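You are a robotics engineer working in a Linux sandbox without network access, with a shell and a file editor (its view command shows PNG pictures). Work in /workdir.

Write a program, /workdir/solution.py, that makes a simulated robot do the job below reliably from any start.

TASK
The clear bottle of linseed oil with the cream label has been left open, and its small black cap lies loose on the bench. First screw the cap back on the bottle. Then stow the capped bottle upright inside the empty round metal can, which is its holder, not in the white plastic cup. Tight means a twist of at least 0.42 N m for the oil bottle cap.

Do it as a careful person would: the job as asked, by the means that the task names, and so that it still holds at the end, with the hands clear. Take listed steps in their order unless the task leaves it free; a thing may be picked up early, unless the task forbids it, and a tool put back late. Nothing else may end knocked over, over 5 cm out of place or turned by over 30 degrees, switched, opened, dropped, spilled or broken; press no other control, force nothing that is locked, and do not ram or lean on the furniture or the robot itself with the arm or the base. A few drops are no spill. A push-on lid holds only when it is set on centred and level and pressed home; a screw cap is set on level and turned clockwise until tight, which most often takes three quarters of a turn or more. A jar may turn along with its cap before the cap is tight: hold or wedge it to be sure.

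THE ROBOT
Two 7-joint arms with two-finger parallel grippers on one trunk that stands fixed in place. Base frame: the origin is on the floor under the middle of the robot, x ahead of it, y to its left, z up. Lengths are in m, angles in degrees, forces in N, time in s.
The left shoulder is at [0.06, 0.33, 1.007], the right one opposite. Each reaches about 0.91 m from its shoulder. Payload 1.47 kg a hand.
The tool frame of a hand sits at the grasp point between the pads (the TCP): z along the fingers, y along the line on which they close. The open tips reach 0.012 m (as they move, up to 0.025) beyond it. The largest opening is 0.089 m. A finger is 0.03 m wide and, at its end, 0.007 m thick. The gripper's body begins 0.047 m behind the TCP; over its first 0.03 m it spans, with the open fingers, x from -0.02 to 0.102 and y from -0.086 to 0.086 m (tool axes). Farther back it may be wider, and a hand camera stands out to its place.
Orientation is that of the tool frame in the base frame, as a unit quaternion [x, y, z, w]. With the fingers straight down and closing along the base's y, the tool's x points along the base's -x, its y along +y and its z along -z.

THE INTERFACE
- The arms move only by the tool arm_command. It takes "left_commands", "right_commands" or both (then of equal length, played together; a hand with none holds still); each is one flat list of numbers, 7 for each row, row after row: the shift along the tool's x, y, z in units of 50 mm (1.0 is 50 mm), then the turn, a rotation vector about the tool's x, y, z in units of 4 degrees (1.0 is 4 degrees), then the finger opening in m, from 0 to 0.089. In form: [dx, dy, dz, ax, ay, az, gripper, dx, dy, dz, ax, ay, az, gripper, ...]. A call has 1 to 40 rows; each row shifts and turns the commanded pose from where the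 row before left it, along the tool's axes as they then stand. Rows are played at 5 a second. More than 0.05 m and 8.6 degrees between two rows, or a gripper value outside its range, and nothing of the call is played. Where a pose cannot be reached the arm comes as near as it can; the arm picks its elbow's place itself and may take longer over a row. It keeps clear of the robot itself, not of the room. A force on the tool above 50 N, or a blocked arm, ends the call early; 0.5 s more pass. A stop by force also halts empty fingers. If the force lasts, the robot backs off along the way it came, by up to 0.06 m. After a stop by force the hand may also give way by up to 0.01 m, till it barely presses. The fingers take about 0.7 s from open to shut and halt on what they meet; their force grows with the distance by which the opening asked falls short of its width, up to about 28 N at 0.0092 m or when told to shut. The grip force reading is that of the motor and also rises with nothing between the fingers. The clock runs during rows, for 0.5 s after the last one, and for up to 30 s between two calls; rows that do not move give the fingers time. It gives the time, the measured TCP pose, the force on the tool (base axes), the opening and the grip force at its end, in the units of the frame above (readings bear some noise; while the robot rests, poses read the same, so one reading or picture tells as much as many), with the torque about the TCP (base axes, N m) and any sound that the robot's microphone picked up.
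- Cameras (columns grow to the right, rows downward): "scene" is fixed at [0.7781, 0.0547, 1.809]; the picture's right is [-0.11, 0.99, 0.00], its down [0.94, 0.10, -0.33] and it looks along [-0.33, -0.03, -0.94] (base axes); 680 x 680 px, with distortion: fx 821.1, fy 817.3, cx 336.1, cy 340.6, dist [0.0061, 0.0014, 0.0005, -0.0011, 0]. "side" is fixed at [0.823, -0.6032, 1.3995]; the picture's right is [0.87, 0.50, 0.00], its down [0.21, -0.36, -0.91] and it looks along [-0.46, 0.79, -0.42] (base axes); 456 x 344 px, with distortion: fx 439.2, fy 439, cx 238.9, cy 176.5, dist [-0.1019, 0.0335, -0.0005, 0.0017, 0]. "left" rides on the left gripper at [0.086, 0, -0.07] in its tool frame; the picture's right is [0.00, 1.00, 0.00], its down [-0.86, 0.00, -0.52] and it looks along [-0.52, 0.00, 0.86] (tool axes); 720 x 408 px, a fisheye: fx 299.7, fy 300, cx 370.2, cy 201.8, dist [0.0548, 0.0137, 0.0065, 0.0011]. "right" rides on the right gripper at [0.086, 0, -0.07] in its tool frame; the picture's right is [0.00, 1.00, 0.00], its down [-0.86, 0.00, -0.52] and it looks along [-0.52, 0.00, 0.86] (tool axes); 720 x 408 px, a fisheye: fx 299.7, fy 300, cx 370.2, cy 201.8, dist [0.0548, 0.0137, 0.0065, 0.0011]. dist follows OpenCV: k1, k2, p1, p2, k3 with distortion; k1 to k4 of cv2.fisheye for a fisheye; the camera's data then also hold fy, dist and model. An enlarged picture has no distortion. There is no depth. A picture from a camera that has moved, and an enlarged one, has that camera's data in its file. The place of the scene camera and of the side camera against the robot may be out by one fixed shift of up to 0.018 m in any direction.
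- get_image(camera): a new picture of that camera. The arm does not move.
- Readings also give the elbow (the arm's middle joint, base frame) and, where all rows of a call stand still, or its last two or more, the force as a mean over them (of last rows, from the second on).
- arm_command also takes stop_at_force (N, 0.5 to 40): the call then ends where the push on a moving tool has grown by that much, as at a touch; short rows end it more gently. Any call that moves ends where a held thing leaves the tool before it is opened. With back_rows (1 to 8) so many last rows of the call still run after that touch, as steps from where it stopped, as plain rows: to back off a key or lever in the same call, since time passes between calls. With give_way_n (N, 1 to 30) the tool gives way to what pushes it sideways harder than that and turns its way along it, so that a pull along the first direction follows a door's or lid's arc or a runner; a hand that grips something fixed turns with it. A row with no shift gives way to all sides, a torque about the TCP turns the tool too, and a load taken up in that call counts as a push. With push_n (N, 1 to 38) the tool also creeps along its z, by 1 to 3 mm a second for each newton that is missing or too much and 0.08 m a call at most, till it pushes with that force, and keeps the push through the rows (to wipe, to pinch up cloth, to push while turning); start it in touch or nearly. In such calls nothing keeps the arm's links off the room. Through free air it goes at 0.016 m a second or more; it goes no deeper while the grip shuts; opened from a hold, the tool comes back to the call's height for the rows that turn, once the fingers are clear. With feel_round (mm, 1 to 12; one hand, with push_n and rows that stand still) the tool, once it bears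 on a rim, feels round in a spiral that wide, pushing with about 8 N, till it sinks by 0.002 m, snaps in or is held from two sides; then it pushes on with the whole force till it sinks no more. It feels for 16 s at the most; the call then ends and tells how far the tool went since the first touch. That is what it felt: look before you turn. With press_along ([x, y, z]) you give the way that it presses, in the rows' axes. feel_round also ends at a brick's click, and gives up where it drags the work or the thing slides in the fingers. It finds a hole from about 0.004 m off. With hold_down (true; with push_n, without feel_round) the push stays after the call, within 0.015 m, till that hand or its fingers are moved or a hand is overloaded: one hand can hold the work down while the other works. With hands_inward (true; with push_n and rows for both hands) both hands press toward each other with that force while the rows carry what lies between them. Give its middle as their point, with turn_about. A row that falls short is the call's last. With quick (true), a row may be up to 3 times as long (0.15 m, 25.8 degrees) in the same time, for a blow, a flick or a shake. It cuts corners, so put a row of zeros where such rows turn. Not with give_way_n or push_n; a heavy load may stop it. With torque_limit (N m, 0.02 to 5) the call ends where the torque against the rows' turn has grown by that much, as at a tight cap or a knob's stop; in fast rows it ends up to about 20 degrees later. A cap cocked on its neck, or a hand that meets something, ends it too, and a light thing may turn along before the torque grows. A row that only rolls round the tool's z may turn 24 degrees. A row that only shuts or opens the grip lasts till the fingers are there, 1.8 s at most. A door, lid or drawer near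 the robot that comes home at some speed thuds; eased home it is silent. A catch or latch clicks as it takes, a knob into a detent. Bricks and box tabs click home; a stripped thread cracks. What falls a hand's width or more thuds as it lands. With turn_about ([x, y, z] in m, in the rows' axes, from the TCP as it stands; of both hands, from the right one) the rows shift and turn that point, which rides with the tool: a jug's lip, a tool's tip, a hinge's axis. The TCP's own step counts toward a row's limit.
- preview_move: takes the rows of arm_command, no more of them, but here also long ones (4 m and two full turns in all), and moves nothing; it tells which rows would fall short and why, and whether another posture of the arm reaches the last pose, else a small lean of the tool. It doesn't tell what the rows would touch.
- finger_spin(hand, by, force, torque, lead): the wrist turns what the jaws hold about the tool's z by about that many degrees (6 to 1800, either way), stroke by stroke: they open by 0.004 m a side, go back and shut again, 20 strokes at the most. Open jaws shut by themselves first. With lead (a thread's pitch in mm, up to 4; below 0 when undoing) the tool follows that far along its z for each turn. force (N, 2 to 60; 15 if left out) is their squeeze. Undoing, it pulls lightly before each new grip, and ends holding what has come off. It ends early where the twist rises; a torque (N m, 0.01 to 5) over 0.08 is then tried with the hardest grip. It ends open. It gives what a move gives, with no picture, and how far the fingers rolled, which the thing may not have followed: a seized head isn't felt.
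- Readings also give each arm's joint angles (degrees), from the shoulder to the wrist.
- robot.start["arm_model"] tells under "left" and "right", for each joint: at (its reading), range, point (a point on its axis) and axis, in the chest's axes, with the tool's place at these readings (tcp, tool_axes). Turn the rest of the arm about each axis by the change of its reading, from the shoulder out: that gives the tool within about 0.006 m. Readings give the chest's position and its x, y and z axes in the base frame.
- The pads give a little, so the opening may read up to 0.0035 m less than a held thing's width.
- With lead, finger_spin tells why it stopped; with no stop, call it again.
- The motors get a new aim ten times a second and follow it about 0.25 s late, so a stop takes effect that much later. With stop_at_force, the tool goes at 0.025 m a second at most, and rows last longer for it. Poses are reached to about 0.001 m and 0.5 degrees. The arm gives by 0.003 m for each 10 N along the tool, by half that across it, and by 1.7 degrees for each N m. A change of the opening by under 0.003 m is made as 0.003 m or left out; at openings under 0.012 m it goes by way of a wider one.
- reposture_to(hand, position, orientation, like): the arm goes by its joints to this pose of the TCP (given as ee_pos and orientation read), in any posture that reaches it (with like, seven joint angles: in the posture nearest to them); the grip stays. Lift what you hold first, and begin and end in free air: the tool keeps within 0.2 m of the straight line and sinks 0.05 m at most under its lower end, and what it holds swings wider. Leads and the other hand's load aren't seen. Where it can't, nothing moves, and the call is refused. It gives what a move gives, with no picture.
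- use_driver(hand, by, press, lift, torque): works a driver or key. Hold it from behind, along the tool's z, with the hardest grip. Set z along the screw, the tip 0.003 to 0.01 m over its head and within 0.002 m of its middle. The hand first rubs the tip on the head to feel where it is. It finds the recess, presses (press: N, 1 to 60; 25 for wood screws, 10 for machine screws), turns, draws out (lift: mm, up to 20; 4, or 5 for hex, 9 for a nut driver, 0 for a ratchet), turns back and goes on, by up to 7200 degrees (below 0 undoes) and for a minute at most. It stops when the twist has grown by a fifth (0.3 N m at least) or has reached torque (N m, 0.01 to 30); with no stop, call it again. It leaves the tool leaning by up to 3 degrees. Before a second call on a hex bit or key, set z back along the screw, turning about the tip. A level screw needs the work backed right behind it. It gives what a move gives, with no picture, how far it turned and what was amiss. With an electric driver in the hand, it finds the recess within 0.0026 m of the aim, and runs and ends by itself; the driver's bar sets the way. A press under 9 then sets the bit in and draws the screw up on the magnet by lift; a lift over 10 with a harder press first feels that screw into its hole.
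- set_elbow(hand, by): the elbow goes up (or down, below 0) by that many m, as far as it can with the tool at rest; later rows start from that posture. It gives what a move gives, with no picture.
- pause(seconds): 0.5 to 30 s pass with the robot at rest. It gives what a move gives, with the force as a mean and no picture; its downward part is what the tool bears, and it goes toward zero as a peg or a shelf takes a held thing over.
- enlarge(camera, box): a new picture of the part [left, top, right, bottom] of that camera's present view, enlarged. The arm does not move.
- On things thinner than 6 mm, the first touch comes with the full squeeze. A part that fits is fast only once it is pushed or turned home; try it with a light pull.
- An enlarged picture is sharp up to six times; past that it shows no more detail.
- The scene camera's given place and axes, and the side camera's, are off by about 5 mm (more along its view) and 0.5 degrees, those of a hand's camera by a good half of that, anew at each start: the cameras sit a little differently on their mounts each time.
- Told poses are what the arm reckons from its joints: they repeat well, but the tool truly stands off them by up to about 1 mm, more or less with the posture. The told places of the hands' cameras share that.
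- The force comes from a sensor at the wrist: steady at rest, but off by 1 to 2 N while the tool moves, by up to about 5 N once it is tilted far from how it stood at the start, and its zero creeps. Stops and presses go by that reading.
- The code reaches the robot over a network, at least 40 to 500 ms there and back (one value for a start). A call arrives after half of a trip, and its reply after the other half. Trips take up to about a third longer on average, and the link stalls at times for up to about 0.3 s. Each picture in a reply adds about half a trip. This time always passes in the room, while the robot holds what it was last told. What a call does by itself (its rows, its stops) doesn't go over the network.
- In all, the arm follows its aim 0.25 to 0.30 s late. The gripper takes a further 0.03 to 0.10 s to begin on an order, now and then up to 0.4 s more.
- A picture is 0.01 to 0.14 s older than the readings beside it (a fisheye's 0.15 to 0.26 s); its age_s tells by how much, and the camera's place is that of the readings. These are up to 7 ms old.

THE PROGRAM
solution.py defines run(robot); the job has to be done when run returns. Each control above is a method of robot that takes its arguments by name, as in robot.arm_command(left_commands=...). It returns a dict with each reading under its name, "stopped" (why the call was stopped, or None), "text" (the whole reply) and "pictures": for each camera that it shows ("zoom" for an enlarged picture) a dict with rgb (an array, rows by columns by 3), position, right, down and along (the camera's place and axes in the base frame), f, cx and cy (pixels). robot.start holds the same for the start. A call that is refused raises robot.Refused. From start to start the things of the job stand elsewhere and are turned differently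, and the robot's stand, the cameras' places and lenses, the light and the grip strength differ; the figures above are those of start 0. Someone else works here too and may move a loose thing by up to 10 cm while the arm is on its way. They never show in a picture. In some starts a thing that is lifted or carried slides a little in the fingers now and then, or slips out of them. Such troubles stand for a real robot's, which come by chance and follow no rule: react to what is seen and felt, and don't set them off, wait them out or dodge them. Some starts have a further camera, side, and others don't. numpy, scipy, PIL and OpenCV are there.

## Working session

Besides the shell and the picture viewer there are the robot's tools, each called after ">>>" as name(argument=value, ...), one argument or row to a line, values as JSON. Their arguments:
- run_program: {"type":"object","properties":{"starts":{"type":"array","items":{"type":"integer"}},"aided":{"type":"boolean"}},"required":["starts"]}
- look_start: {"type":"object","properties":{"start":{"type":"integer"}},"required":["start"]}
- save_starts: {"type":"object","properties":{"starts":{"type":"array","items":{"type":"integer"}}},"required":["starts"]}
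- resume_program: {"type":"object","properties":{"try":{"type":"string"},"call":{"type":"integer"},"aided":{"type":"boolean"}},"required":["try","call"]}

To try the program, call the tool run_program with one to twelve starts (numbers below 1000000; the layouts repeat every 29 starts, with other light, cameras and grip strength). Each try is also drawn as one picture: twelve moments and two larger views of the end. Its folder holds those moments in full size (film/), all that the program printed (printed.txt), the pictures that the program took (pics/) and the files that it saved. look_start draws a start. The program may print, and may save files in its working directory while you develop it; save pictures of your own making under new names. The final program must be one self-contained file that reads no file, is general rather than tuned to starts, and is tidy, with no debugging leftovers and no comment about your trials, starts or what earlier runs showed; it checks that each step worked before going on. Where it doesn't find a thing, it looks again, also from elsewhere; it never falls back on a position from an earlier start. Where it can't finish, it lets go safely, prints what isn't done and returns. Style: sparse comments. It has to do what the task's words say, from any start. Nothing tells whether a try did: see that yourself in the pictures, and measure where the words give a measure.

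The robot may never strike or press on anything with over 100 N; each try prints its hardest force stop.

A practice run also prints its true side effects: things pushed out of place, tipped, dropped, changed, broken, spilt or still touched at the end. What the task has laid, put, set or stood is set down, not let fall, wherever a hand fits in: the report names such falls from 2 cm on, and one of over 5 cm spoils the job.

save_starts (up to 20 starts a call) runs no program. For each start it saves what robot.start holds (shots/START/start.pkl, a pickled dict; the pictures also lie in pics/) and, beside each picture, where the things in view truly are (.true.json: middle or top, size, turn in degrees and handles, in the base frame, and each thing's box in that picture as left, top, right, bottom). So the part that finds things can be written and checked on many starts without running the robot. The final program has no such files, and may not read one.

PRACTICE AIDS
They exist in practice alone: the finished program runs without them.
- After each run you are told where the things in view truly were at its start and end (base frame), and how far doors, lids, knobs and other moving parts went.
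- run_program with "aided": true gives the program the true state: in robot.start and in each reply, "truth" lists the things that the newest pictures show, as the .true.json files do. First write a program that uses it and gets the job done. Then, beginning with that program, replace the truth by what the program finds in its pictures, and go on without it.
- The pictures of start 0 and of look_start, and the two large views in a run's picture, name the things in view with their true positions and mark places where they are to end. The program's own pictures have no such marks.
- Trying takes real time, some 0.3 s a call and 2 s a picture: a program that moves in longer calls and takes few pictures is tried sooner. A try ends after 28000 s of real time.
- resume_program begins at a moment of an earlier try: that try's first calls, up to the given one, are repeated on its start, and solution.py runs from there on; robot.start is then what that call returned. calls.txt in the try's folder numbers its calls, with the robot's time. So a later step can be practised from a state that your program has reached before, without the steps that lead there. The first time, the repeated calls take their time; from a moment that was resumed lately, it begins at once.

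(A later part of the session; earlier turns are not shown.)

```bash
cd /workdir; cat dev/p2_arm.py
```

```text
class Setback(Exception):
    """A step went wrong; the job lets go, looks at the bench afresh and goes on from there."""


OPEN = 0.089
HIGH = 0.235
DOWN = 90.0
SLANT = 27.0
WIDTH = {"bottle": 0.0588, "cap": 0.0332}
EASY_POSTURE = [0, -30, 0, 125, 0, 40, 0]

# The open hand as balls (x, y, z, radius) in the tool frame. The last eight cover the wrist at any roll.
HAND = np.array(
    [(0, s * y, z, r) for s in (-1, 1) for y, z, r in (
        (0.05, 0.0, 0.018), (0.052, -0.03, 0.018), (0.075, -0.07, 0.015), (0.025, -0.075, 0.03), (0.015, -0.12, 0.038))]
    + [(0, 0, -0.17, 0.05), (-0.035, 0, -0.106, 0.03), (0.094, 0, -0.085, 0.022)]
    + [(0.105 * x, 0.105 * y, -0.25, 0.045) for x, y, _ in circle(8)])

# A hand camera's right, down and along as columns, in the tool frame.
HAND_CAMERA = np.array([[0, -0.86, -0.52], [1, 0, 0], [0, -0.52, 0.86]])


def attitude(yaw, pitch):
    """Tool axes as columns, for fingers that point along yaw and pitch below level, camera side up."""
    yaw, pitch = np.broadcast_arrays(np.radians(yaw), np.radians(pitch))
    x = np.stack([np.cos(yaw) * np.sin(pitch), np.sin(yaw) * np.sin(pitch), np.cos(pitch)], -1)
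    z = np.stack([np.cos(yaw) * np.cos(pitch), np.sin(yaw) * np.cos(pitch), -np.sin(pitch)], -1)
    return np.stack([x, np.cross(z, x), z], -1)


def pointing(yaw, pitch):
    return attitude(yaw, pitch)[..., 2]


def near_angle(angle, to):
    return to + (angle - to + 180) % 360 - 180


class Arm:
    def __init__(self, robot, name):
        self.robot, self.name = robot, name
        self.side = 1 if name == "left" else -1
        self.shoulder = np.add(robot.start["chest position"], robot.start["arm_model"][name]["point"][0])
        self.grip, self.load = OPEN, None
        self.reply = robot.start
        self.aim_as_measured()

    def read(self, what):
        return np.array(self.reply[f"{self.name}_{what}"], float)

    @property
    def position(self):
        return self.read("ee_pos")

    @property
    def height(self):
        return self.position[2] - BENCH

    @property
    def width(self):
        return float(self.read("gripper_width"))

    @property
    def joints(self):
        return self.read("joint angles")

    def bearing(self, xy):
        return np.degrees(np.arctan2(xy[1] - self.shoulder[1], xy[0] - self.shoulder[0]))

    def aim_as_measured(self):
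        self.aim = self.position
        self.axes = Rotation.from_quat(self.read("orientation")).as_matrix()
        joints = self.joints
        wound = self.bearing(self.aim) + self.side * (joints[6] + joints[4] * np.cos(np.radians(joints[5])))
        self.yaw = near_angle(np.degrees(np.arctan2(self.axes[0, 1], -self.axes[1, 1])), wound)
        self.pitch = np.degrees(np.arctan2(-self.axes[2, 2], self.axes[2, 0]))

    def stretch(self, positions, yaw, pitch):
        """Metres by which poses are too far out, and too close in for comfort."""
        z = pointing(yaw, pitch)
        wrist = positions - 0.247 * z - self.shoulder
        along, length = (wrist * z).sum(-1), np.linalg.norm(wrist, axis=-1)
        across = np.sqrt(np.maximum(length ** 2 - along ** 2, 0))
        return np.maximum(np.hypot(along, across - 0.076) - 0.635, 0), np.maximum(0.3 - length, 0)

    def drawn_in(self, position, yaw, pitch):
        """A position, or the first one within reach on the level way from it toward the shoulder."""
        way = position - np.arange(0, 0.3, 0.005)[:, None] * pointing(self.bearing(position), 0)
        return way[np.argmin(self.stretch(way, yaw, pitch)[0])]

    def play(self, rows, **options):
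        """Play rows; tells why they were stopped, or None."""
        for first in range(0, len(rows), 40):
            flat = [float(value) for row in rows[first:first + 40] for value in (*row, self.grip)]
            self.reply = self.robot.arm_command(**{f"{self.name}_commands": flat}, **options)
            if self.reply["stopped"] or "push_n" in options:
                self.aim_as_measured()
            if self.reply["stopped"]:
                return self.reply["stopped"]
        return None

    def head_for(self, position, yaw=None, pitch=None, step=0.04, **options):
        yaw = self.yaw if yaw is None else yaw
        pitch = self.pitch if pitch is None else pitch
        turn = np.hypot(yaw - self.yaw, pitch - self.pitch)
        count = int(max(np.linalg.norm(position - self.aim) / step, turn / 7)) + 1
        way = np.linspace([*self.aim, self.yaw, self.pitch], [*position, yaw, pitch], count + 1)[1:]
        rows = []
        for *point, self.yaw, self.pitch in way:
            axes = attitude(self.yaw, self.pitch)
            spin = Rotation.from_matrix(self.axes.T @ axes).as_rotvec(degrees=True)
            rows.append([*(self.axes.T @ (point - self.aim) / 0.05), *(spin / 4)])
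            self.aim, self.axes = np.array(point), axes
        return self.play(rows, **options)

    def move(self, position, yaw=None, pitch=None, step=0.04, **options):
        stopped = self.head_for(position, yaw, pitch, step, **options)
        if not stopped and np.linalg.norm(self.position - position) > 0.004:
            self.rest()
            self.aim_as_measured()
            stopped = self.head_for(position, yaw, pitch, step, **options)
        if stopped or np.linalg.norm(self.position - position) > 0.006:
            self.aim_as_measured()
            raise Setback(stopped or f"the {self.name} hand fell short of its aim")

    def lower(self, height, step, force):
        """Go straight down; tells whether something was touched before that height."""
        return bool(self.head_for(at(self.aim, height), step=step, stop_at_force=force))

    def rest(self):
        self.reply = self.robot.pause(seconds=0.5)

    def set_grip(self, width):
        self.grip = width
        self.play([[0] * 6] * 2)

    def clasp(self, name):
        """Ease the fingers on to a thing, then squeeze."""
        self.load = name
        self.set_grip(WIDTH[name] + 0.006)
        self.set_grip(0.0)
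        self.check_grip()

    def holds(self):
        return self.load is not None and abs(self.width - WIDTH[self.load]) < 0.0035

    def check_grip(self):
        if not self.holds():
            raise Setback(f"the {self.load} is not held as it should be")

    def let_go(self):
        if self.load:
            self.set_grip(OPEN if self.load == "bottle" or not self.holds() else self.width + 0.018)
            self.load = None

    def withdraw(self):
        """Open the fingers and take them up and away from what they were round."""
        self.let_go()
        if self.height < HIGH - 0.01:
            if self.pitch < 70:
                self.move(self.aim - 0.05 * pointing(self.yaw, self.pitch), step=0.015)
            pitch = np.clip(self.pitch, SLANT, DOWN)
            self.move(self.drawn_in(at(self.aim, max(self.height, HIGH)), self.yaw, pitch), pitch=pitch, step=0.025)

    def astray(self):
        turn = Rotation.from_quat(self.read("orientation")).inv() * Rotation.from_matrix(self.axes)
        return np.linalg.norm(self.position - self.aim) > 0.006 or turn.magnitude() > 0.03

    def travel(self, position, yaw, pitch):
        """Take the empty hand to a pose by a way above everything on the bench."""
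        self.withdraw()
        if pitch > 70 and abs(self.joints[4]) > 80:
            self.park()
        above = self.drawn_in(at(position, max(position[2] - BENCH, HIGH)), yaw, pitch)
        if self.head_for(above, yaw, pitch) or self.astray():
            self.aim_as_measured()
            self.park()
            self.move(above, yaw, pitch)
        if position[2] < above[2] - 0.001:
            self.move(position, step=0.025)

    def park(self):
        """Go out of the way, and undo any twist that the arm has worked itself into."""
        home, pitch = at((0.42, self.side * 0.33), 0.33), 45.0
        self.withdraw()
        self.grip = OPEN
        if np.linalg.norm(self.position - home) > 0.01:
            self.head_for(home, pitch=max(self.pitch, pitch))
        if abs(self.yaw) + abs(self.pitch - pitch) > 3:
            self.head_for(home, 0.0, pitch)
        if self.astray() or np.abs(self.joints - EASY_POSTURE).max() > 60:
            self.untwist([home + [x, 0, z] for x in (0, 0.05, 0.1) for z in (0, -0.04)], attitude(0, pitch))
        if np.linalg.norm(self.position - home) > 0.02:
            self.move(home)

    def untwist(self, positions, axes):
        for position in positions:
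            try:
                self.robot.reposture_to(hand=self.name, position=position.tolist(), like=EASY_POSTURE,
                                        orientation=Rotation.from_matrix(axes).as_quat().tolist())
                break
            except self.robot.Refused:
                continue
        self.rest()
        self.aim_as_measured()


# Radius and height of each thing as an obstacle.
BULK = {"bottle": (0.03, 0.172), "cap": (0.019, 0.034), "can": (0.045, 0.09), "cup": (0.038, 0.075)}


class Bench:
    """What the cameras tell about the bench and the things on it."""

    LOW, FAR, CELL = np.array([0.3, -0.8]), np.array([1.05, 0.7]), 0.004

    def __init__(self, robot):
        self.robot = robot
        self.shape = {"bottle": COLLAR, "cap": CAP, "can": CAN, "cup": CUP}
        self.place = {}
        self.mount = {camera: np.zeros(3) for camera in ("scene", "left", "right")}
        self.gains = {camera: white_balance(robot.start["pictures"][camera]) for camera in self.mount}
        self.edge = self.free = None

    @staticmethod
    def camera_axes(pic):
        return np.stack([pic["right"], pic["down"], pic["along"]], 1)

    def corrected(self, pic, camera):
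        return dict(pic, camera=camera, rgb=pic["rgb"] * self.gains[camera],
                    position=pic["position"] + self.camera_axes(pic) @ self.mount[camera])

    def look(self, camera):
        return self.corrected(self.robot.get_image(camera=camera)["pictures"][camera], camera)

    def enlarge(self, pic, point, radius):
        uv = project(pic, point + radius * circle(12))
        size = np.array(pic["rgb"].shape[1::-1])
        half = np.clip(np.ptp(uv, axis=0).max() / 2, 45, size.min() / 2 - 1)
        middle = np.clip(uv.mean(0), half, size - half)
        reply = self.robot.enlarge(camera=pic["camera"], box=[int(v) for v in (*(middle - half), *(middle + half))])
        return self.corrected(reply["pictures"]["zoom"], pic["camera"])

    def find(self, pic, shape, near=None, radius=0.13):
        """The fit of an outline near a place, or anywhere on the bench; None where it is not seen."""
        low, high = (self.LOW, self.FAR) if near is None else (near[:2] - radius, near[:2] + radius)
        for score, xy in candidates(pic, shape, low, high, 6 if near is None else 3):
            if score < (0.17 if shape.inner else 0.4):
                break
            view = pic
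            distance = np.linalg.norm(at(xy, shape.top) - pic["position"])
            if shape.radius * pic["f"] / distance < (60 if shape.inner else 28):
                view = self.enlarge(pic, at(xy, shape.top), shape.radius + 0.025)
                xy = candidates(view, shape, xy - 0.012, xy + 0.012, 1)[0][1]
            fit = fit_outline(view, shape, xy)
            if abs(fit.scale - 1.01) < 0.04 + 0.012 / distance and fit.share > 0.42 and fit.against < 0.2 * fit.share:
                return fit
        return None

    def update(self, name, pic, radius=0.13):
        """Look for a thing round its last place; tells how far it has moved, or None where it is not seen."""
        before = self.place.get(name)
        fit = self.find(pic, self.shape[name], before, radius)
        if fit is None:
            return None
        self.place[name] = fit.xy
        return 0.0 if before is None else apart(before, fit.xy)

    def align_scene_camera(self):
        """The hands' cameras know their places better than the scene camera does."""
        pictures = {camera: self.corrected(self.robot.start["pictures"][camera], camera) for camera in self.mount}
        shifts = []
        for shape in self.shape.values():
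            xy = candidates(pictures["scene"], shape, self.LOW, self.FAR, 1)[0][1]
            xy = fit_outline(pictures["scene"], shape, xy).xy
            for hand in ("left", "right"):
                score, seen = candidates(pictures[hand], shape, xy - 0.035, xy + 0.035, 1)[0]
                if score > 0.7:
                    shifts.append(fit_outline(pictures[hand], shape, seen).xy - xy)
        if len(shifts) > 1:
            self.mount["scene"] = self.camera_axes(pictures["scene"]).T @ [*np.median(shifts, 0), 0]

    def find_edge(self, pic):
        points = grid(self.LOW, self.FAR, self.CELL, 0.0)
        warm = sample(pic, warmth(pic, 0.8), points)
        rise = np.nansum(np.clip(warm[4:] - warm[:-4], -0.5, 0.8), axis=1)
        self.edge = points[2 + np.argmax(ndimage.gaussian_filter1d(rise, 1)), 0, 0]

    def map_clutter(self, pic):
        """Find how far each spot of the bench is from whatever lies about besides the known things."""
        points = grid(self.LOW, self.FAR, self.CELL, 0.0)
        rgb = sample(pic, cv2.GaussianBlur(pic["rgb"], (0, 0), 1.0), points)
        tint = -np.diff(rgb, axis=-1) / (rgb.sum(-1, keepdims=True) + 30)
        wood = np.median(tint[sample(pic, warmth(pic, 0.8), points) > 0.6], 0)
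        other = np.linalg.norm(tint - wood, axis=-1) > 0.7 * np.linalg.norm(wood)
        other &= (rgb[..., 0] < 230) & (points[..., 0] > self.edge + 0.02)
        for name, xy in self.place.items():
            radius, height = BULK[name]
            for level in np.linspace(0, height, 6):
                ray = pic["position"] + (points - pic["position"]) * (1 - level / (pic["position"][2] - BENCH))
                other &= np.linalg.norm(ray[..., :2] - xy, axis=-1) > radius + 0.012
        other = ndimage.binary_opening(other, np.ones((6, 6)))
        self.free = ndimage.distance_transform_edt(~other) * self.CELL if other.any() else np.ones(other.shape)

    def clutter_gap(self, points):
        cells = np.clip(np.rint((points[..., :2] - self.LOW) / self.CELL).astype(int), 0, np.array(self.free.shape) - 1)
        return self.free[cells[..., 0], cells[..., 1]]

    def gap(self, points, things):
        """Distance from points to the nearest of some things."""
        gap = np.ones(points.shape[:-1])
        for name, xy in things.items():
            radius, height = BULK[name]
            beside, above = np.linalg.norm(points[..., :2] - xy, axis=-1) - radius, points[..., 2] - BENCH - height
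            gap = np.minimum(gap, np.hypot(beside.clip(0), above.clip(0)) + np.maximum(beside, above).clip(None, 0))
        return gap

    def others(self, *names):
        return {name: xy for name, xy in self.place.items() if name not in names}

    def footing_cost(self, points, radius, things):
        """0 where a round thing has ample room on the bench; over 1 where it has none."""
        room = np.minimum(self.gap(points * [1, 1, 0] + BENCH * UP, things), self.clutter_gap(points))
        return (1 - (np.minimum(room, points[..., 0] - self.edge) - radius - 0.005) / 0.025).clip(0)

    def pose_cost(self, arm, positions, yaw, pitch, things):
        """0 for poses with ample room and reach; over 1 where the hand would hit something or fall short."""
        balls = positions[..., None, :] + HAND[:, :3] @ np.swapaxes(attitude(yaw, pitch), -1, -2)
        room = (self.gap(balls, things) - HAND[:, 3]).min(-1)
        over_bench = np.hypot((self.edge - balls[..., 0]).clip(0), (balls[..., 2] - BENCH).clip(0)) - HAND[:, 3]
        room = np.minimum(room, over_bench[..., -8:].min(-1))
        clutter = (0.03 + HAND[:, 3] - self.clutter_gap(balls)).clip(0).mean(-1)
        too_far, too_close = arm.stretch(positions, yaw, pitch)
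        return (1 - room / 0.03).clip(0) ** 2 + 10 * clutter + 100 * too_far + 4 * too_close
```

```bash
cd /workdir; sed -n 1,420p dev/p3_job.py
```

```text
FETCH_HEIGHT, HOLD_HEIGHT, STOW_HEIGHT = 0.098, 0.078, 0.108
HOLD_PITCH = 9.0
LEAN = 30.0                 # how far past upright the hand leans before it tips a thing up
CAP_GRIP = 0.027            # TCP over the cap's lower edge; the fingertips end 3 mm above it
LYING_GRIP = 0.031          # TCP over the bench, round a thing that is to be tipped up
NECK_TOP, THREAD_TOP = 0.168, 0.159
WOUND_UP = 150.0            # turn of the left wrist that leaves it room for a long clockwise stroke
TIGHT, TWIST_AIM = 0.42, 0.6
ATTEMPTS = 12


def side_grip(xy, height, yaw, pitch=SLANT):
    """Where the TCP is when the fingers hold the standing bottle at that height."""
    return at(xy, height) - 0.005 * pointing(yaw, pitch)


class Job:
    def __init__(self, robot):
        self.robot = robot
        self.left, self.right = Arm(robot, "left"), Arm(robot, "right")
        self.bench = Bench(robot)
        self.place = self.bench.place
        self.lying = {}
        self.cap_fell = self.cap_on = self.tight = self.set_down = False

    def run(self):
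        self.bench.align_scene_camera()
        done = any(self.attempt(self.work) for _ in range(ATTEMPTS))
        if not any(self.attempt(self.clear_hands) for _ in range(3)):
            print("Not done: the hands are not clear.")
        if done:
            print("Done: the cap is tight and the bottle stands in the can.")
        elif self.tight:
            print("Not done: the cap is tight, but the bottle is not known to stand in the can.")
        else:
            print("Not done: the cap is not tight, and the bottle is not in the can.")

    def attempt(self, action):
        try:
            action()
        except (Setback, self.robot.Refused) as why:
            print(f"Setback: {why}")
            return False
        return True

    def work(self):
        self.clear_hands()
        self.survey()
        if "bottle" in self.lying:
            self.stand_bottle_up()
        if not self.tight:
            self.hold_bottle(self.bring_bottle())
            if not self.cap_on:
                self.pick_cap()
                self.seat_cap()
            self.tighten()
        self.stow()

    def clear_hands(self):
        """Put down whatever is held. The left hand goes first, since it works above the right one."""
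        for arm in (self.left, self.right):
            arm.rest()
            arm.aim_as_measured()
            self.cap_fell |= arm.load == "cap" and not arm.holds()
            if arm.load and arm.width > 0.01:
                if arm.load == "cap" and not self.cap_on:
                    self.take_back(arm)
                arm.lower(0.02, 0.003, 3)
                if arm.load == "bottle" and arm.height > (0.16 if arm.holds() else 0.21):
                    self.take_back(arm)
                    arm.lower(0.08, 0.003, 3)
            arm.park()

    def take_back(self, arm):
        if arm.height > 0.1:
            arm.move(at(arm.aim, max(arm.height + 0.02, HIGH)), step=0.01)
            arm.move(at(self.place[arm.load], arm.height), step=0.02)

    # Finding things

    def survey(self):
        bench = self.bench
        scene = bench.look("scene")
        if "bottle" in self.place and not self.tight:
            if bench.find(scene, COLLAR if self.cap_on else CAPPED, self.place["bottle"], 0.03):
                self.cap_on, self.cap_fell = not self.cap_on, True
        bench.shape["bottle"] = CAPPED if self.cap_on else COLLAR
        self.place.clear()
        self.lying.clear()
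        for name in ["can", "cup", "bottle"] + ["cap"] * (not self.cap_on):
            found = bench.update(name, scene) is not None or self.find_fallen(name, scene) or self.search(name)
            if not found and name != "cup":
                raise Setback(f"the {name} is not to be seen")
        if not self.lying:
            bench.map_surface(scene)
        print("found", {name: xy.round(3).tolist() for name, xy in self.place.items()}, bench.edge, self.lying)

    def look_down(self, arm, xy, yaw):
        """A picture from straight above a place."""
        arm.grip = OPEN
        arm.travel(at(xy, HIGH + 0.015), yaw, 40.0)
        arm.rest()
        return self.bench.look(arm.name)

    def find_fallen(self, name, scene):
        if self.bench.bare is None or name != ("bottle" if self.cap_on else "cap"):
            return False
        for middle, darkest in self.bench.new_patches(scene):
            arm = self.left if darkest[1] > 0 else self.right
            pic = self.look_down(arm, darkest, arm.bearing(darkest))
            upright = self.bench.update(name, pic) is not None
            lying = lying_cap(self.bench.enlarge(pic, at(darkest, 0), 0.06), darkest, WIDTH[name] / 2)
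            arm.park()
            if upright:
                return True
            if lying:
                xy, heading = lying
                if name == "bottle":
                    heading += 180 * ((xy - middle) @ pointing(heading, 0)[:2] < 0)
                    xy = xy - (CAPPED.top - CAP.top / 2 - FETCH_HEIGHT) * pointing(heading, 0)[:2]
                self.place[name], self.lying[name] = xy, heading
                return True
        return False

    def search(self, name):
        """Look for a thing with the hands' cameras, from one place after another."""
        views = [(arm, (x, arm.side * y)) for x in (0.45, 0.63) for y in (0.08, 0.35) for arm in (self.right, self.left)]
        if name == "bottle" and self.tight:
            views.insert(0, (self.right, self.place["can"] - [0.05, 0]))
        for arm, xy in views:
            seen = self.bench.update(name, self.look_down(arm, xy, arm.bearing(xy))) is not None
            arm.park()
            if seen:
                return True
        return False

    def check(self, name, pic, limit):
        moved = self.bench.update(name, pic, limit + 0.01)
        if moved is None or moved > limit:
            raise Setback(f"the {name} is not where it was")

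    def sight_bottle(self, arm, limit):
        """Look at the bottle; the size of its top also tells how far out the camera sits along its view."""
        shape, pic = self.bench.shape["bottle"], self.bench.look(arm.name)
        fit = self.bench.find(pic, shape, self.place["bottle"], limit + 0.01)
        if fit is None or apart(fit.xy, self.place["bottle"]) > limit:
            raise Setback("the bottle is not where it was")
        top = place_by_size(pic, shape, fit)
        shift = (BENCH + shape.top - top[2]) / pic["along"][2]
        self.bench.mount[arm.name][2] += shift
        self.place["bottle"] = (top + shift * np.asarray(pic["along"]))[:2]

    def calibrate_left_camera(self):
        """Two looks at the neck from opposite sides tell how the camera sits on its mount."""
        shape, rows, sights = self.bench.shape["bottle"], [], []
        for turn in (WOUND_UP - 190, WOUND_UP):
            xy = self.place["bottle"]
            self.left.travel(at(xy, HIGH), self.left.bearing(xy) + turn, DOWN)
            self.left.rest()
            pic = self.bench.look("left")
            fit = self.bench.find(pic, shape, xy, 0.03)
            if fit is None:
                raise Setback("the bottle is not where it was")
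            sights.append(place_by_size(pic, shape, fit) - (BENCH + shape.top) * UP)
            rows.append(np.c_[np.eye(3)[:, :2], -self.bench.camera_axes(pic)])
        answer = np.linalg.lstsq(np.vstack(rows), np.concatenate(sights), rcond=None)[0]
        mount = self.bench.mount["left"] + answer[2:]
        print("mount", (mount * 1000).round(1), answer[:2])
        if np.linalg.norm(mount[:2]) > 0.012:
            raise Setback("the bottle has been moved")
        self.bench.mount["left"], self.place["bottle"] = mount, answer[:2]

    # Choosing grips and places

    def side_yaw(self, arm, xy, height, things):
        """The best direction for a slanted grip round the bottle at a place, and its cost."""
        offsets = np.arange(-50, 51, 5.0)
        yaws = arm.bearing(xy) + offsets
        grips = np.array([side_grip(xy, height, yaws) - back * pointing(yaws, SLANT) for back in (0, 0.05)])
        cost = self.bench.pose_cost(arm, grips, yaws, SLANT, things) + 100 * arm.stretch(grips + 0.125 * UP, yaws, SLANT)[0]
        best = np.argmin(cost.max(0) + 0.002 * np.abs(offsets))
        return yaws[best], cost[:, best].max()

    def top_yaw(self, arm, xy, things, heading=None):
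        """The best turn of the hand for a grip from above, across a heading if there is one, and its cost."""
        yaws = arm.bearing(xy) + np.arange(-140, 141, 10.0)
        if heading is not None:
            yaws = near_angle(heading + np.array([0, 180]), arm.bearing(xy))
        cost = self.bench.pose_cost(arm, at(xy, CAP_GRIP), yaws, DOWN, things)
        best = np.argmin(cost + 0.0005 * np.abs(yaws - 90) + (np.abs(yaws - arm.bearing(xy)) > 160))
        return yaws[best], cost[best]

    def work_place(self, things):
        """Where the right wrist hangs off the bench and the left hand can come from above: cost, place, yaw."""
        spots = [np.array([self.bench.edge + x, y]) for x in (0.075, 0.1) for y in np.arange(-0.15, 0.3, 0.015)]
        yaws = np.arange(-10, 31, 5.0)
        options = []
        for xy in [self.place["bottle"]] + spots:
            cost = self.bench.pose_cost(self.right, side_grip(xy, HOLD_HEIGHT, yaws, HOLD_PITCH), yaws, HOLD_PITCH, things)
            cost += 0.003 * np.abs(yaws - 15) + 100 * self.left.stretch(at(xy, HIGH + 0.015), 0, DOWN)[0]
            cost += max(0, xy[1] - 0.1) * 6 + max(0, self.bench.edge + 0.1 - xy[0])
            cost += 100 * max(0, self.bench.edge + 0.06 - xy[0])
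            if xy is not self.place["bottle"]:
                cost += 0.2 + 0.5 * abs(xy[1] - 0.07) + self.bench.footing_cost(at(xy, 0), 0.03, things)
            if "cap" in things:
                cost += (max(0, 0.16 - apart(xy, self.place["cap"])) / 0.05) ** 2
            options.append((cost.min(), xy, yaws[cost.argmin()]))
        return min(options, key=lambda option: option[0])

    def spot_beside_can(self):
        things = self.bench.others("bottle")
        spots = [at(self.place["can"], 0) + distance * way for distance in (0.11, 0.135) for way in circle(18)]
        spots = [spot for spot in spots if self.cap_on or apart(spot, self.place["cap"]) > 0.13]
        return min(spots, key=lambda spot: (
            self.bench.footing_cost(spot, 0.035, things) + self.side_yaw(self.right, spot, FETCH_HEIGHT, things)[1]
            + apart(spot, self.place["bottle"]) + 2 * max(0, self.bench.edge + 0.14 - spot[0])))

    def tipping_place(self, arm, name):
        """A free place before the arm, and a direction, in which the hand can tip a thing up."""
        things, (radius, length) = self.bench.others(name), BULK[name]
        nearest = 0.25 if name == "cap" else -0.15
        spots = grid((self.bench.edge + 0.08, nearest), (self.bench.edge + 0.3, 0.45), 0.02, LYING_GRIP)
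        spots = spots.reshape(-1, 1, 3) * [1, arm.side, 1]
        yaws = np.arange(-90, 91, 10.0)
        cost = 0.002 * np.abs(yaws) + 0.3 * np.linalg.norm(spots[..., :2] - self.place[name], axis=-1)
        cost += np.max([self.bench.pose_cost(arm, spots + lift * UP, yaws, pitch, things)
                        for lift, pitch in ((0.01, DOWN + LEAN), (0.2, DOWN), (length / 3, LEAN))], 0)
        cost += np.max([self.bench.footing_cost(spots + share * length * pointing(yaws, 0), radius, things)
                        for share in (-0.5, -0.1, 0.3)], 0)
        i, j = np.unravel_index(np.argmin(cost), cost.shape)
        print("tipping", cost[i, j], spots[i, 0], yaws[j])
        return spots[i, 0], yaws[j]

    # Moving things about

    def carry(self, arm, goal, yaw):
        """Take a held thing to a goal just over the bench, round whatever is in the way, or else over it."""
        start, things = arm.aim, self.bench.others(arm.load)
        middle = (start + goal) / 2
        vias = grid(middle - 0.2, middle + 0.201, 0.025, middle[2] - BENCH).reshape(-1, 3)
        ways = np.concatenate([np.linspace(start, vias, 12, axis=1), np.linspace(vias, goal, 12, axis=1)], 1)
        cost = np.maximum(self.bench.footing_cost(ways, BULK[arm.load][0] + 0.005, things),
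                          self.bench.pose_cost(arm, ways, np.linspace(arm.yaw, yaw, 24), arm.pitch, things))
        length = np.linalg.norm(vias - start, axis=1) + np.linalg.norm(vias - goal, axis=1)
        best = np.argmin(cost.max(1) + 2 * cost.mean(1) + 2 * length + 0.1 * np.linalg.norm(vias - middle, axis=1))
        over = cost[best].max() > max(1, cost[best, 0], cost[best, -1]) or "bottle" in self.lying
        print("carry", cost[best].max(), over, vias[best], goal, yaw)
        via, lift = (middle, 0.11 * UP) if over else (vias[best], 0.008 * UP)
        arm.move(arm.drawn_in(start + lift, arm.yaw, arm.pitch), step=0.01)
        arm.move(via + lift, (arm.yaw + yaw) / 2, step=0.015)
        arm.move(goal + lift, yaw, step=0.015)
        self.touch_down(arm, goal[2] - BENCH, 0.004 if over else 0.001)

    def touch_down(self, arm, height, step):
        if not arm.lower(height - 0.008, step, 3) or arm.height > height + 0.012:
            raise Setback(f"the {arm.load} did not come to rest on the bench")
        arm.check_grip()

    def reach_bottle(self, arm, yaw, height):
        """Bring the open fingers round the standing bottle, with a look at every stage."""
        arm.grip = OPEN
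        arm.travel(at(self.place["bottle"], HIGH + 0.015) - 0.055 * pointing(yaw, 0), yaw, SLANT + 8)
        self.sight_bottle(arm, 0.03)
        arm.move(side_grip(self.place["bottle"], height, yaw) - 0.05 * pointing(yaw, SLANT), pitch=SLANT, step=0.025)
        self.sight_bottle(arm, 0.012)
        arm.move(side_grip(self.place["bottle"], height, yaw), step=0.012)
        self.sight_bottle(arm, 0.007)

    def move_bottle(self, arm, spot):
        things = self.bench.others("bottle")
        self.reach_bottle(arm, self.side_yaw(arm, self.place["bottle"], FETCH_HEIGHT, things)[0], FETCH_HEIGHT)
        scene = self.bench.look("scene")
        for name, xy in things.items():
            fit = self.bench.find(scene, self.bench.shape[name], xy)
            if fit and apart(fit.xy, xy) > 0.025:
                raise Setback(f"the {name} has been moved")
        arm.clasp("bottle")
        yaw = self.side_yaw(arm, spot, FETCH_HEIGHT, things)[0]
        self.carry(arm, side_grip(spot, FETCH_HEIGHT, yaw), yaw)
        self.place["bottle"] = spot[:2]
        arm.withdraw()

    def pick_cap(self):
        arm = self.left
        yaw = self.top_yaw(arm, self.place["cap"], self.bench.others("cap"))[0]
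        arm.grip = 0.056
        arm.travel(at(self.place["cap"], HIGH), yaw, DOWN)
        self.check("cap", self.bench.look("left"), 0.025)
        arm.move(at(self.place["cap"], 0.07), step=0.025)
        arm.rest()
        self.check("cap", self.bench.look("left"), 0.012)
        arm.move(at(self.place["cap"], CAP_GRIP), step=0.005, stop_at_force=5)
        arm.clasp("cap")

    # Righting what has fallen

    def pick_lying(self, arm, name, yaw):
        arm.grip = WIDTH[name] + 0.03
        arm.travel(at(self.place[name], 0.05 + WIDTH[name]), yaw, DOWN)
        arm.move(at(self.place[name], LYING_GRIP), step=0.005, stop_at_force=5)
        arm.clasp(name)

    def tip_up(self, arm, name, ahead, height):
        """Grip a thing somewhat ahead of its place, and turn it by a quarter so that its far side comes up."""
        forward = pointing(arm.yaw, 0)
        grip = at(self.place[name], LYING_GRIP) + ahead * forward
        arm.let_go()
        arm.move(grip + 0.007 * UP, pitch=DOWN + LEAN, step=0.01)
        arm.move(grip, step=0.003, stop_at_force=8)
        arm.clasp(name)
        for turn in (10, 30, 60, 90):
            corner = height * np.sin(np.radians(turn)) + LYING_GRIP * np.cos(np.radians(turn))
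            arm.move(at(grip, corner + 0.008), pitch=DOWN + LEAN - turn, step=0.01)
        self.touch_down(arm, height, 0.001)
        arm.let_go()
        self.place[name] = grip[:2]

    def turn_cap(self, half_height, half_length):
        self.tip_up(self.left, "cap", CAP_GRIP - half_length, CAP_GRIP)
        self.place["cap"] += (LYING_GRIP - half_height) * pointing(self.left.yaw, 0)[:2]

    def cap_is_open_upward(self):
        """Feel with a corner of the shut fingers whether the cap has its top up."""
        arm = self.left
        arm.let_go()
        above = at(self.place["cap"], 0.055) - 0.007 * pointing(arm.yaw, 0)
        arm.move(above, pitch=45.0, step=0.01)
        arm.set_grip(0.0)
        touched = arm.lower(0.037, 0.001, 2.5)
        print("probe", touched, arm.height)
        arm.move(above, step=0.01)
        arm.set_grip(WIDTH["cap"] + 0.018)
        return not touched

    def set_cap_aside(self):
        """Lay the cap in a free place on the left, with its open side down."""
        arm, heading = self.left, self.lying.get("cap")
        cost, without = (self.top_yaw(arm, self.place["cap"], things, heading)[1]
                         for things in ({"bottle": self.place["bottle"]}, {}))
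        if cost - without > 0.5:
            self.move_bottle(self.right, self.spot_beside_can())
            self.right.park()
        spot, yaw = self.tipping_place(arm, "cap")
        if heading is None:
            self.pick_cap()
        else:
            self.cap_fell = True
            self.pick_lying(arm, "cap", self.top_yaw(arm, self.place["cap"], self.bench.others("cap"), heading)[0])
        self.carry(arm, at(spot, arm.height), yaw)
        self.place["cap"] = spot[:2]
        if self.lying.pop("cap", None) is not None:
            self.turn_cap(CAP.radius, CAP.top / 2)
        if self.cap_fell and self.cap_is_open_upward():
            self.turn_cap(CAP.top / 2, CAP.radius)
            self.turn_cap(CAP.radius, CAP.top / 2)
            if self.cap_is_open_upward():
                raise Setback("the cap did not turn over")
        self.cap_fell = False
        arm.park()

    def stand_bottle_up(self):
        xy = self.place["bottle"]
        arm = self.left if xy[1] > 0.05 else self.right
        self.pick_lying(arm, "bottle", near_angle(self.lying["bottle"], arm.bearing(xy)))
        spot, yaw = self.tipping_place(arm, "bottle")
        self.carry(arm, spot, yaw)
        self.place["bottle"] = spot[:2]
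        self.tip_up(arm, "bottle", 0.0, FETCH_HEIGHT)
        del self.lying["bottle"]
        arm.park()

    # The steps of the job

    def bring_bottle(self):
        """Stand the open bottle where both hands can work on it; tells the direction to hold it from."""
        if not self.cap_on:
            cost = self.work_place(self.bench.others("bottle"))[0]
            in_the_way = cost > max(0.9, 0.1 + self.work_place(self.bench.others("bottle", "cap"))[0])
            if in_the_way or self.cap_fell or self.lying:
                self.set_cap_aside()
        things = self.bench.others("bottle")
        cost, spot, hold_yaw = self.work_place(things)
        print("work", round(cost, 2), spot, hold_yaw)
        if cost > 1.4:
            raise Setback("there is no room to work on the bottle")
        if spot is not self.place["bottle"]:
            self.move_bottle(min((self.left, self.right), key=lambda arm: (
                self.side_yaw(arm, self.place["bottle"], FETCH_HEIGHT, things)[1] - 0.2 * arm.side)), spot)
            self.right.park()
        return hold_yaw

    def hold_bottle(self, yaw):
        self.calibrate_left_camera()
        xy = self.place["bottle"]
        self.left.travel(at((xy[0] - 0.05, xy[1] + 0.25), HIGH + 0.015), 100, DOWN)
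        self.reach_bottle(self.right, yaw, STOW_HEIGHT)
        if apart(xy, self.place["bottle"]) > 0.012:
            raise Setback("the bottle has been moved")
        self.bench.mount["right"] += HAND_CAMERA.T @ self.right.axes.T @ [*(xy - self.place["bottle"]), 0]
        print("right mount", (self.bench.mount["right"] * 1000).round(1))
        self.place["bottle"] = xy
        self.right.move(side_grip(xy, HOLD_HEIGHT, yaw, HOLD_PITCH), pitch=HOLD_PITCH, step=0.004, stop_at_force=8)
        self.right.clasp("bottle")

    def seat_cap(self):
        arm = self.left
        arm.move(at(arm.aim, HIGH), step=0.03)
        arm.move(at(self.place["bottle"], HIGH), arm.bearing(self.place["bottle"]) + WOUND_UP, step=0.03)
        arm.rest()
        arm.check_grip()
        pic = self.bench.look("left")
        print("cap depth", held_cap_depth(pic, arm.position))
        if abs(held_cap_depth(pic, arm.position) - CAP_GRIP) > 0.0045:
            raise Setback("the cap has slid in the fingers")
        self.check("bottle", pic, 0.01)
        arm.move(at(self.place["bottle"], NECK_TOP + CAP_GRIP + 0.013), step=0.01)
        if not arm.lower(THREAD_TOP + CAP_GRIP - 0.012, 0.0012, 4):
            raise Setback("the cap did not meet the neck")
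```

```bash
cd /workdir; sed -n '421,$p' dev/p3_job.py; cat dev/x4.py
```

```text
        for _ in range(3):
            lower_edge = arm.height - held_cap_depth(self.bench.look("left"), arm.position)
            print("edge", lower_edge, arm.height - CAP_GRIP)
            if arm.holds() and lower_edge < (THREAD_TOP + NECK_TOP) / 2:
                break
            arm.play([[0] * 6] * 10, push_n=8, feel_round=5)
        else:
            self.cap_fell = True
            raise Setback("the cap does not go over the neck")
        self.cap_on = True
        self.bench.shape["bottle"] = CAPPED
        del self.place["cap"]

    def grip_cap_on_neck(self):
        arm, xy = self.left, self.place["bottle"]
        arm.withdraw()
        arm.grip = WIDTH["cap"] + 0.018
        arm.travel(at(xy, NECK_TOP + CAP_GRIP + 0.015), arm.bearing(xy) + WOUND_UP, DOWN)
        arm.move(at(xy, THREAD_TOP + CAP_GRIP - 0.002), step=0.004, stop_at_force=5)
        arm.clasp("cap")

    def twist(self):
        """Both wrists feel the twist between the cap and the bottle."""
        return (self.left.reply["left_moment"][2] - self.left.reply["right_moment"][2]) / 2

    def screw_stroke(self):
        """Run the cap down as far as the wrist goes, then draw it up in small steps; tells the twist that it bears."""
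        arm = self.left
        arm.rest()
        zero = self.twist()
        arm.play([[0, 0, 0, 0, 0, 1.5]] * int((arm.joints[6] + 135) / 6), push_n=5, torque_limit=0.25)
        for _ in range(10):
            arm.play([[0, 0, 0, 0, 0, 0.75], [0] * 6])
            print("twist", round(self.twist() - zero, 2))
            if self.twist() - zero > TWIST_AIM:
                break
        arm.aim_as_measured()
        return self.twist() - zero

    def tighten(self):
        arm = self.left
        for stroke in range(5):
            if stroke or not arm.holds() or abs(arm.height - THREAD_TOP - CAP_GRIP) > 0.0035:
                self.grip_cap_on_neck()
            if self.screw_stroke() > TIGHT + 0.06:
                break
        else:
            raise Setback("the cap did not come tight")
        print("edge", arm.height - held_cap_depth(self.bench.look("left"), arm.position), arm.height - CAP_GRIP)
        self.tight = True
        arm.park()
        self.right.withdraw()

    def stow(self):
        arm, bench = self.right, self.bench
        if apart(self.place["bottle"], self.place["can"]) > 0.18:
            self.move_bottle(arm, self.spot_beside_can())
        inside = apart(self.place["bottle"], self.place["can"]) < 0.035
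        if inside and self.set_down:
            return
        self.set_down = False
        yaw, cost = self.side_yaw(arm, self.place["can"], STOW_HEIGHT, bench.others("bottle", "can"))
        print("can yaw", yaw, cost)
        arm.grip = OPEN
        arm.travel(at(self.place["can"], HIGH + 0.015) - 0.055 * pointing(yaw, 0), yaw, SLANT + 8)
        self.check("can", bench.look("right"), 0.03)
        pick_yaw = yaw if inside else self.side_yaw(arm, self.place["bottle"], STOW_HEIGHT, bench.others("bottle"))[0]
        self.reach_bottle(arm, pick_yaw, STOW_HEIGHT)
        arm.clasp("bottle")
        goal, lift = side_grip(self.place["can"], STOW_HEIGHT, yaw), (0.015 if inside else 0.12) * UP
        arm.move(arm.aim + lift, step=0.02)
        arm.check_grip()
        arm.move(goal + lift, yaw, step=0.02)
        if not arm.lower(STOW_HEIGHT - 0.006, 0.004, 3) or arm.height > STOW_HEIGHT + 0.04:
            raise Setback("the bottle did not reach the can's floor")
        print("lowered", arm.position[2] - goal[2])
        self.set_down, self.place["bottle"] = True, self.place["can"]
        arm.withdraw()
        pic = bench.look("right")
        self.check("bottle", pic, 0.02)
        self.check("can", pic, 0.02)


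def run(robot):
    Job(robot).run()


def truth(robot):
    r = robot.get_image(camera="scene")
    return {t["name"].split()[-1]: (t["centre"], t.get("tilt")) for t in r["truth"]}


def run(robot):
    j = Job(robot); arm = j.left
    rng = np.random.default_rng(int(abs(robot.start["pictures"]["scene"]["position"][0]) * 1e4))
    j.bench.align_scene_camera()
    j.clear_hands(); j.survey()
    for k in range(3):
        def upset():
            j.pick_cap()
            xy = np.array((j.bench.edge + rng.uniform(0.07, 0.11), rng.uniform(0.2, 0.33)))
            j.carry(arm, at(xy, CAP_GRIP), rng.uniform(-30, 40))
            j.place["cap"] = xy
            j.turn_cap(CAP.top / 2, CAP.radius)
            if k == 1: j.turn_cap(CAP.radius, CAP.top / 2)
        j.attempt(upset)
        j.cap_fell = True
        def rec():
            j.clear_hands(); print("Dropped", truth(robot).get("cap"), j.place.get("cap")); j.survey(); j.set_cap_aside()
        ok = any(j.attempt(rec) for _ in range(2))
        print("After", ok, truth(robot).get("cap"), j.place.get("cap"))
        if not ok: break
```

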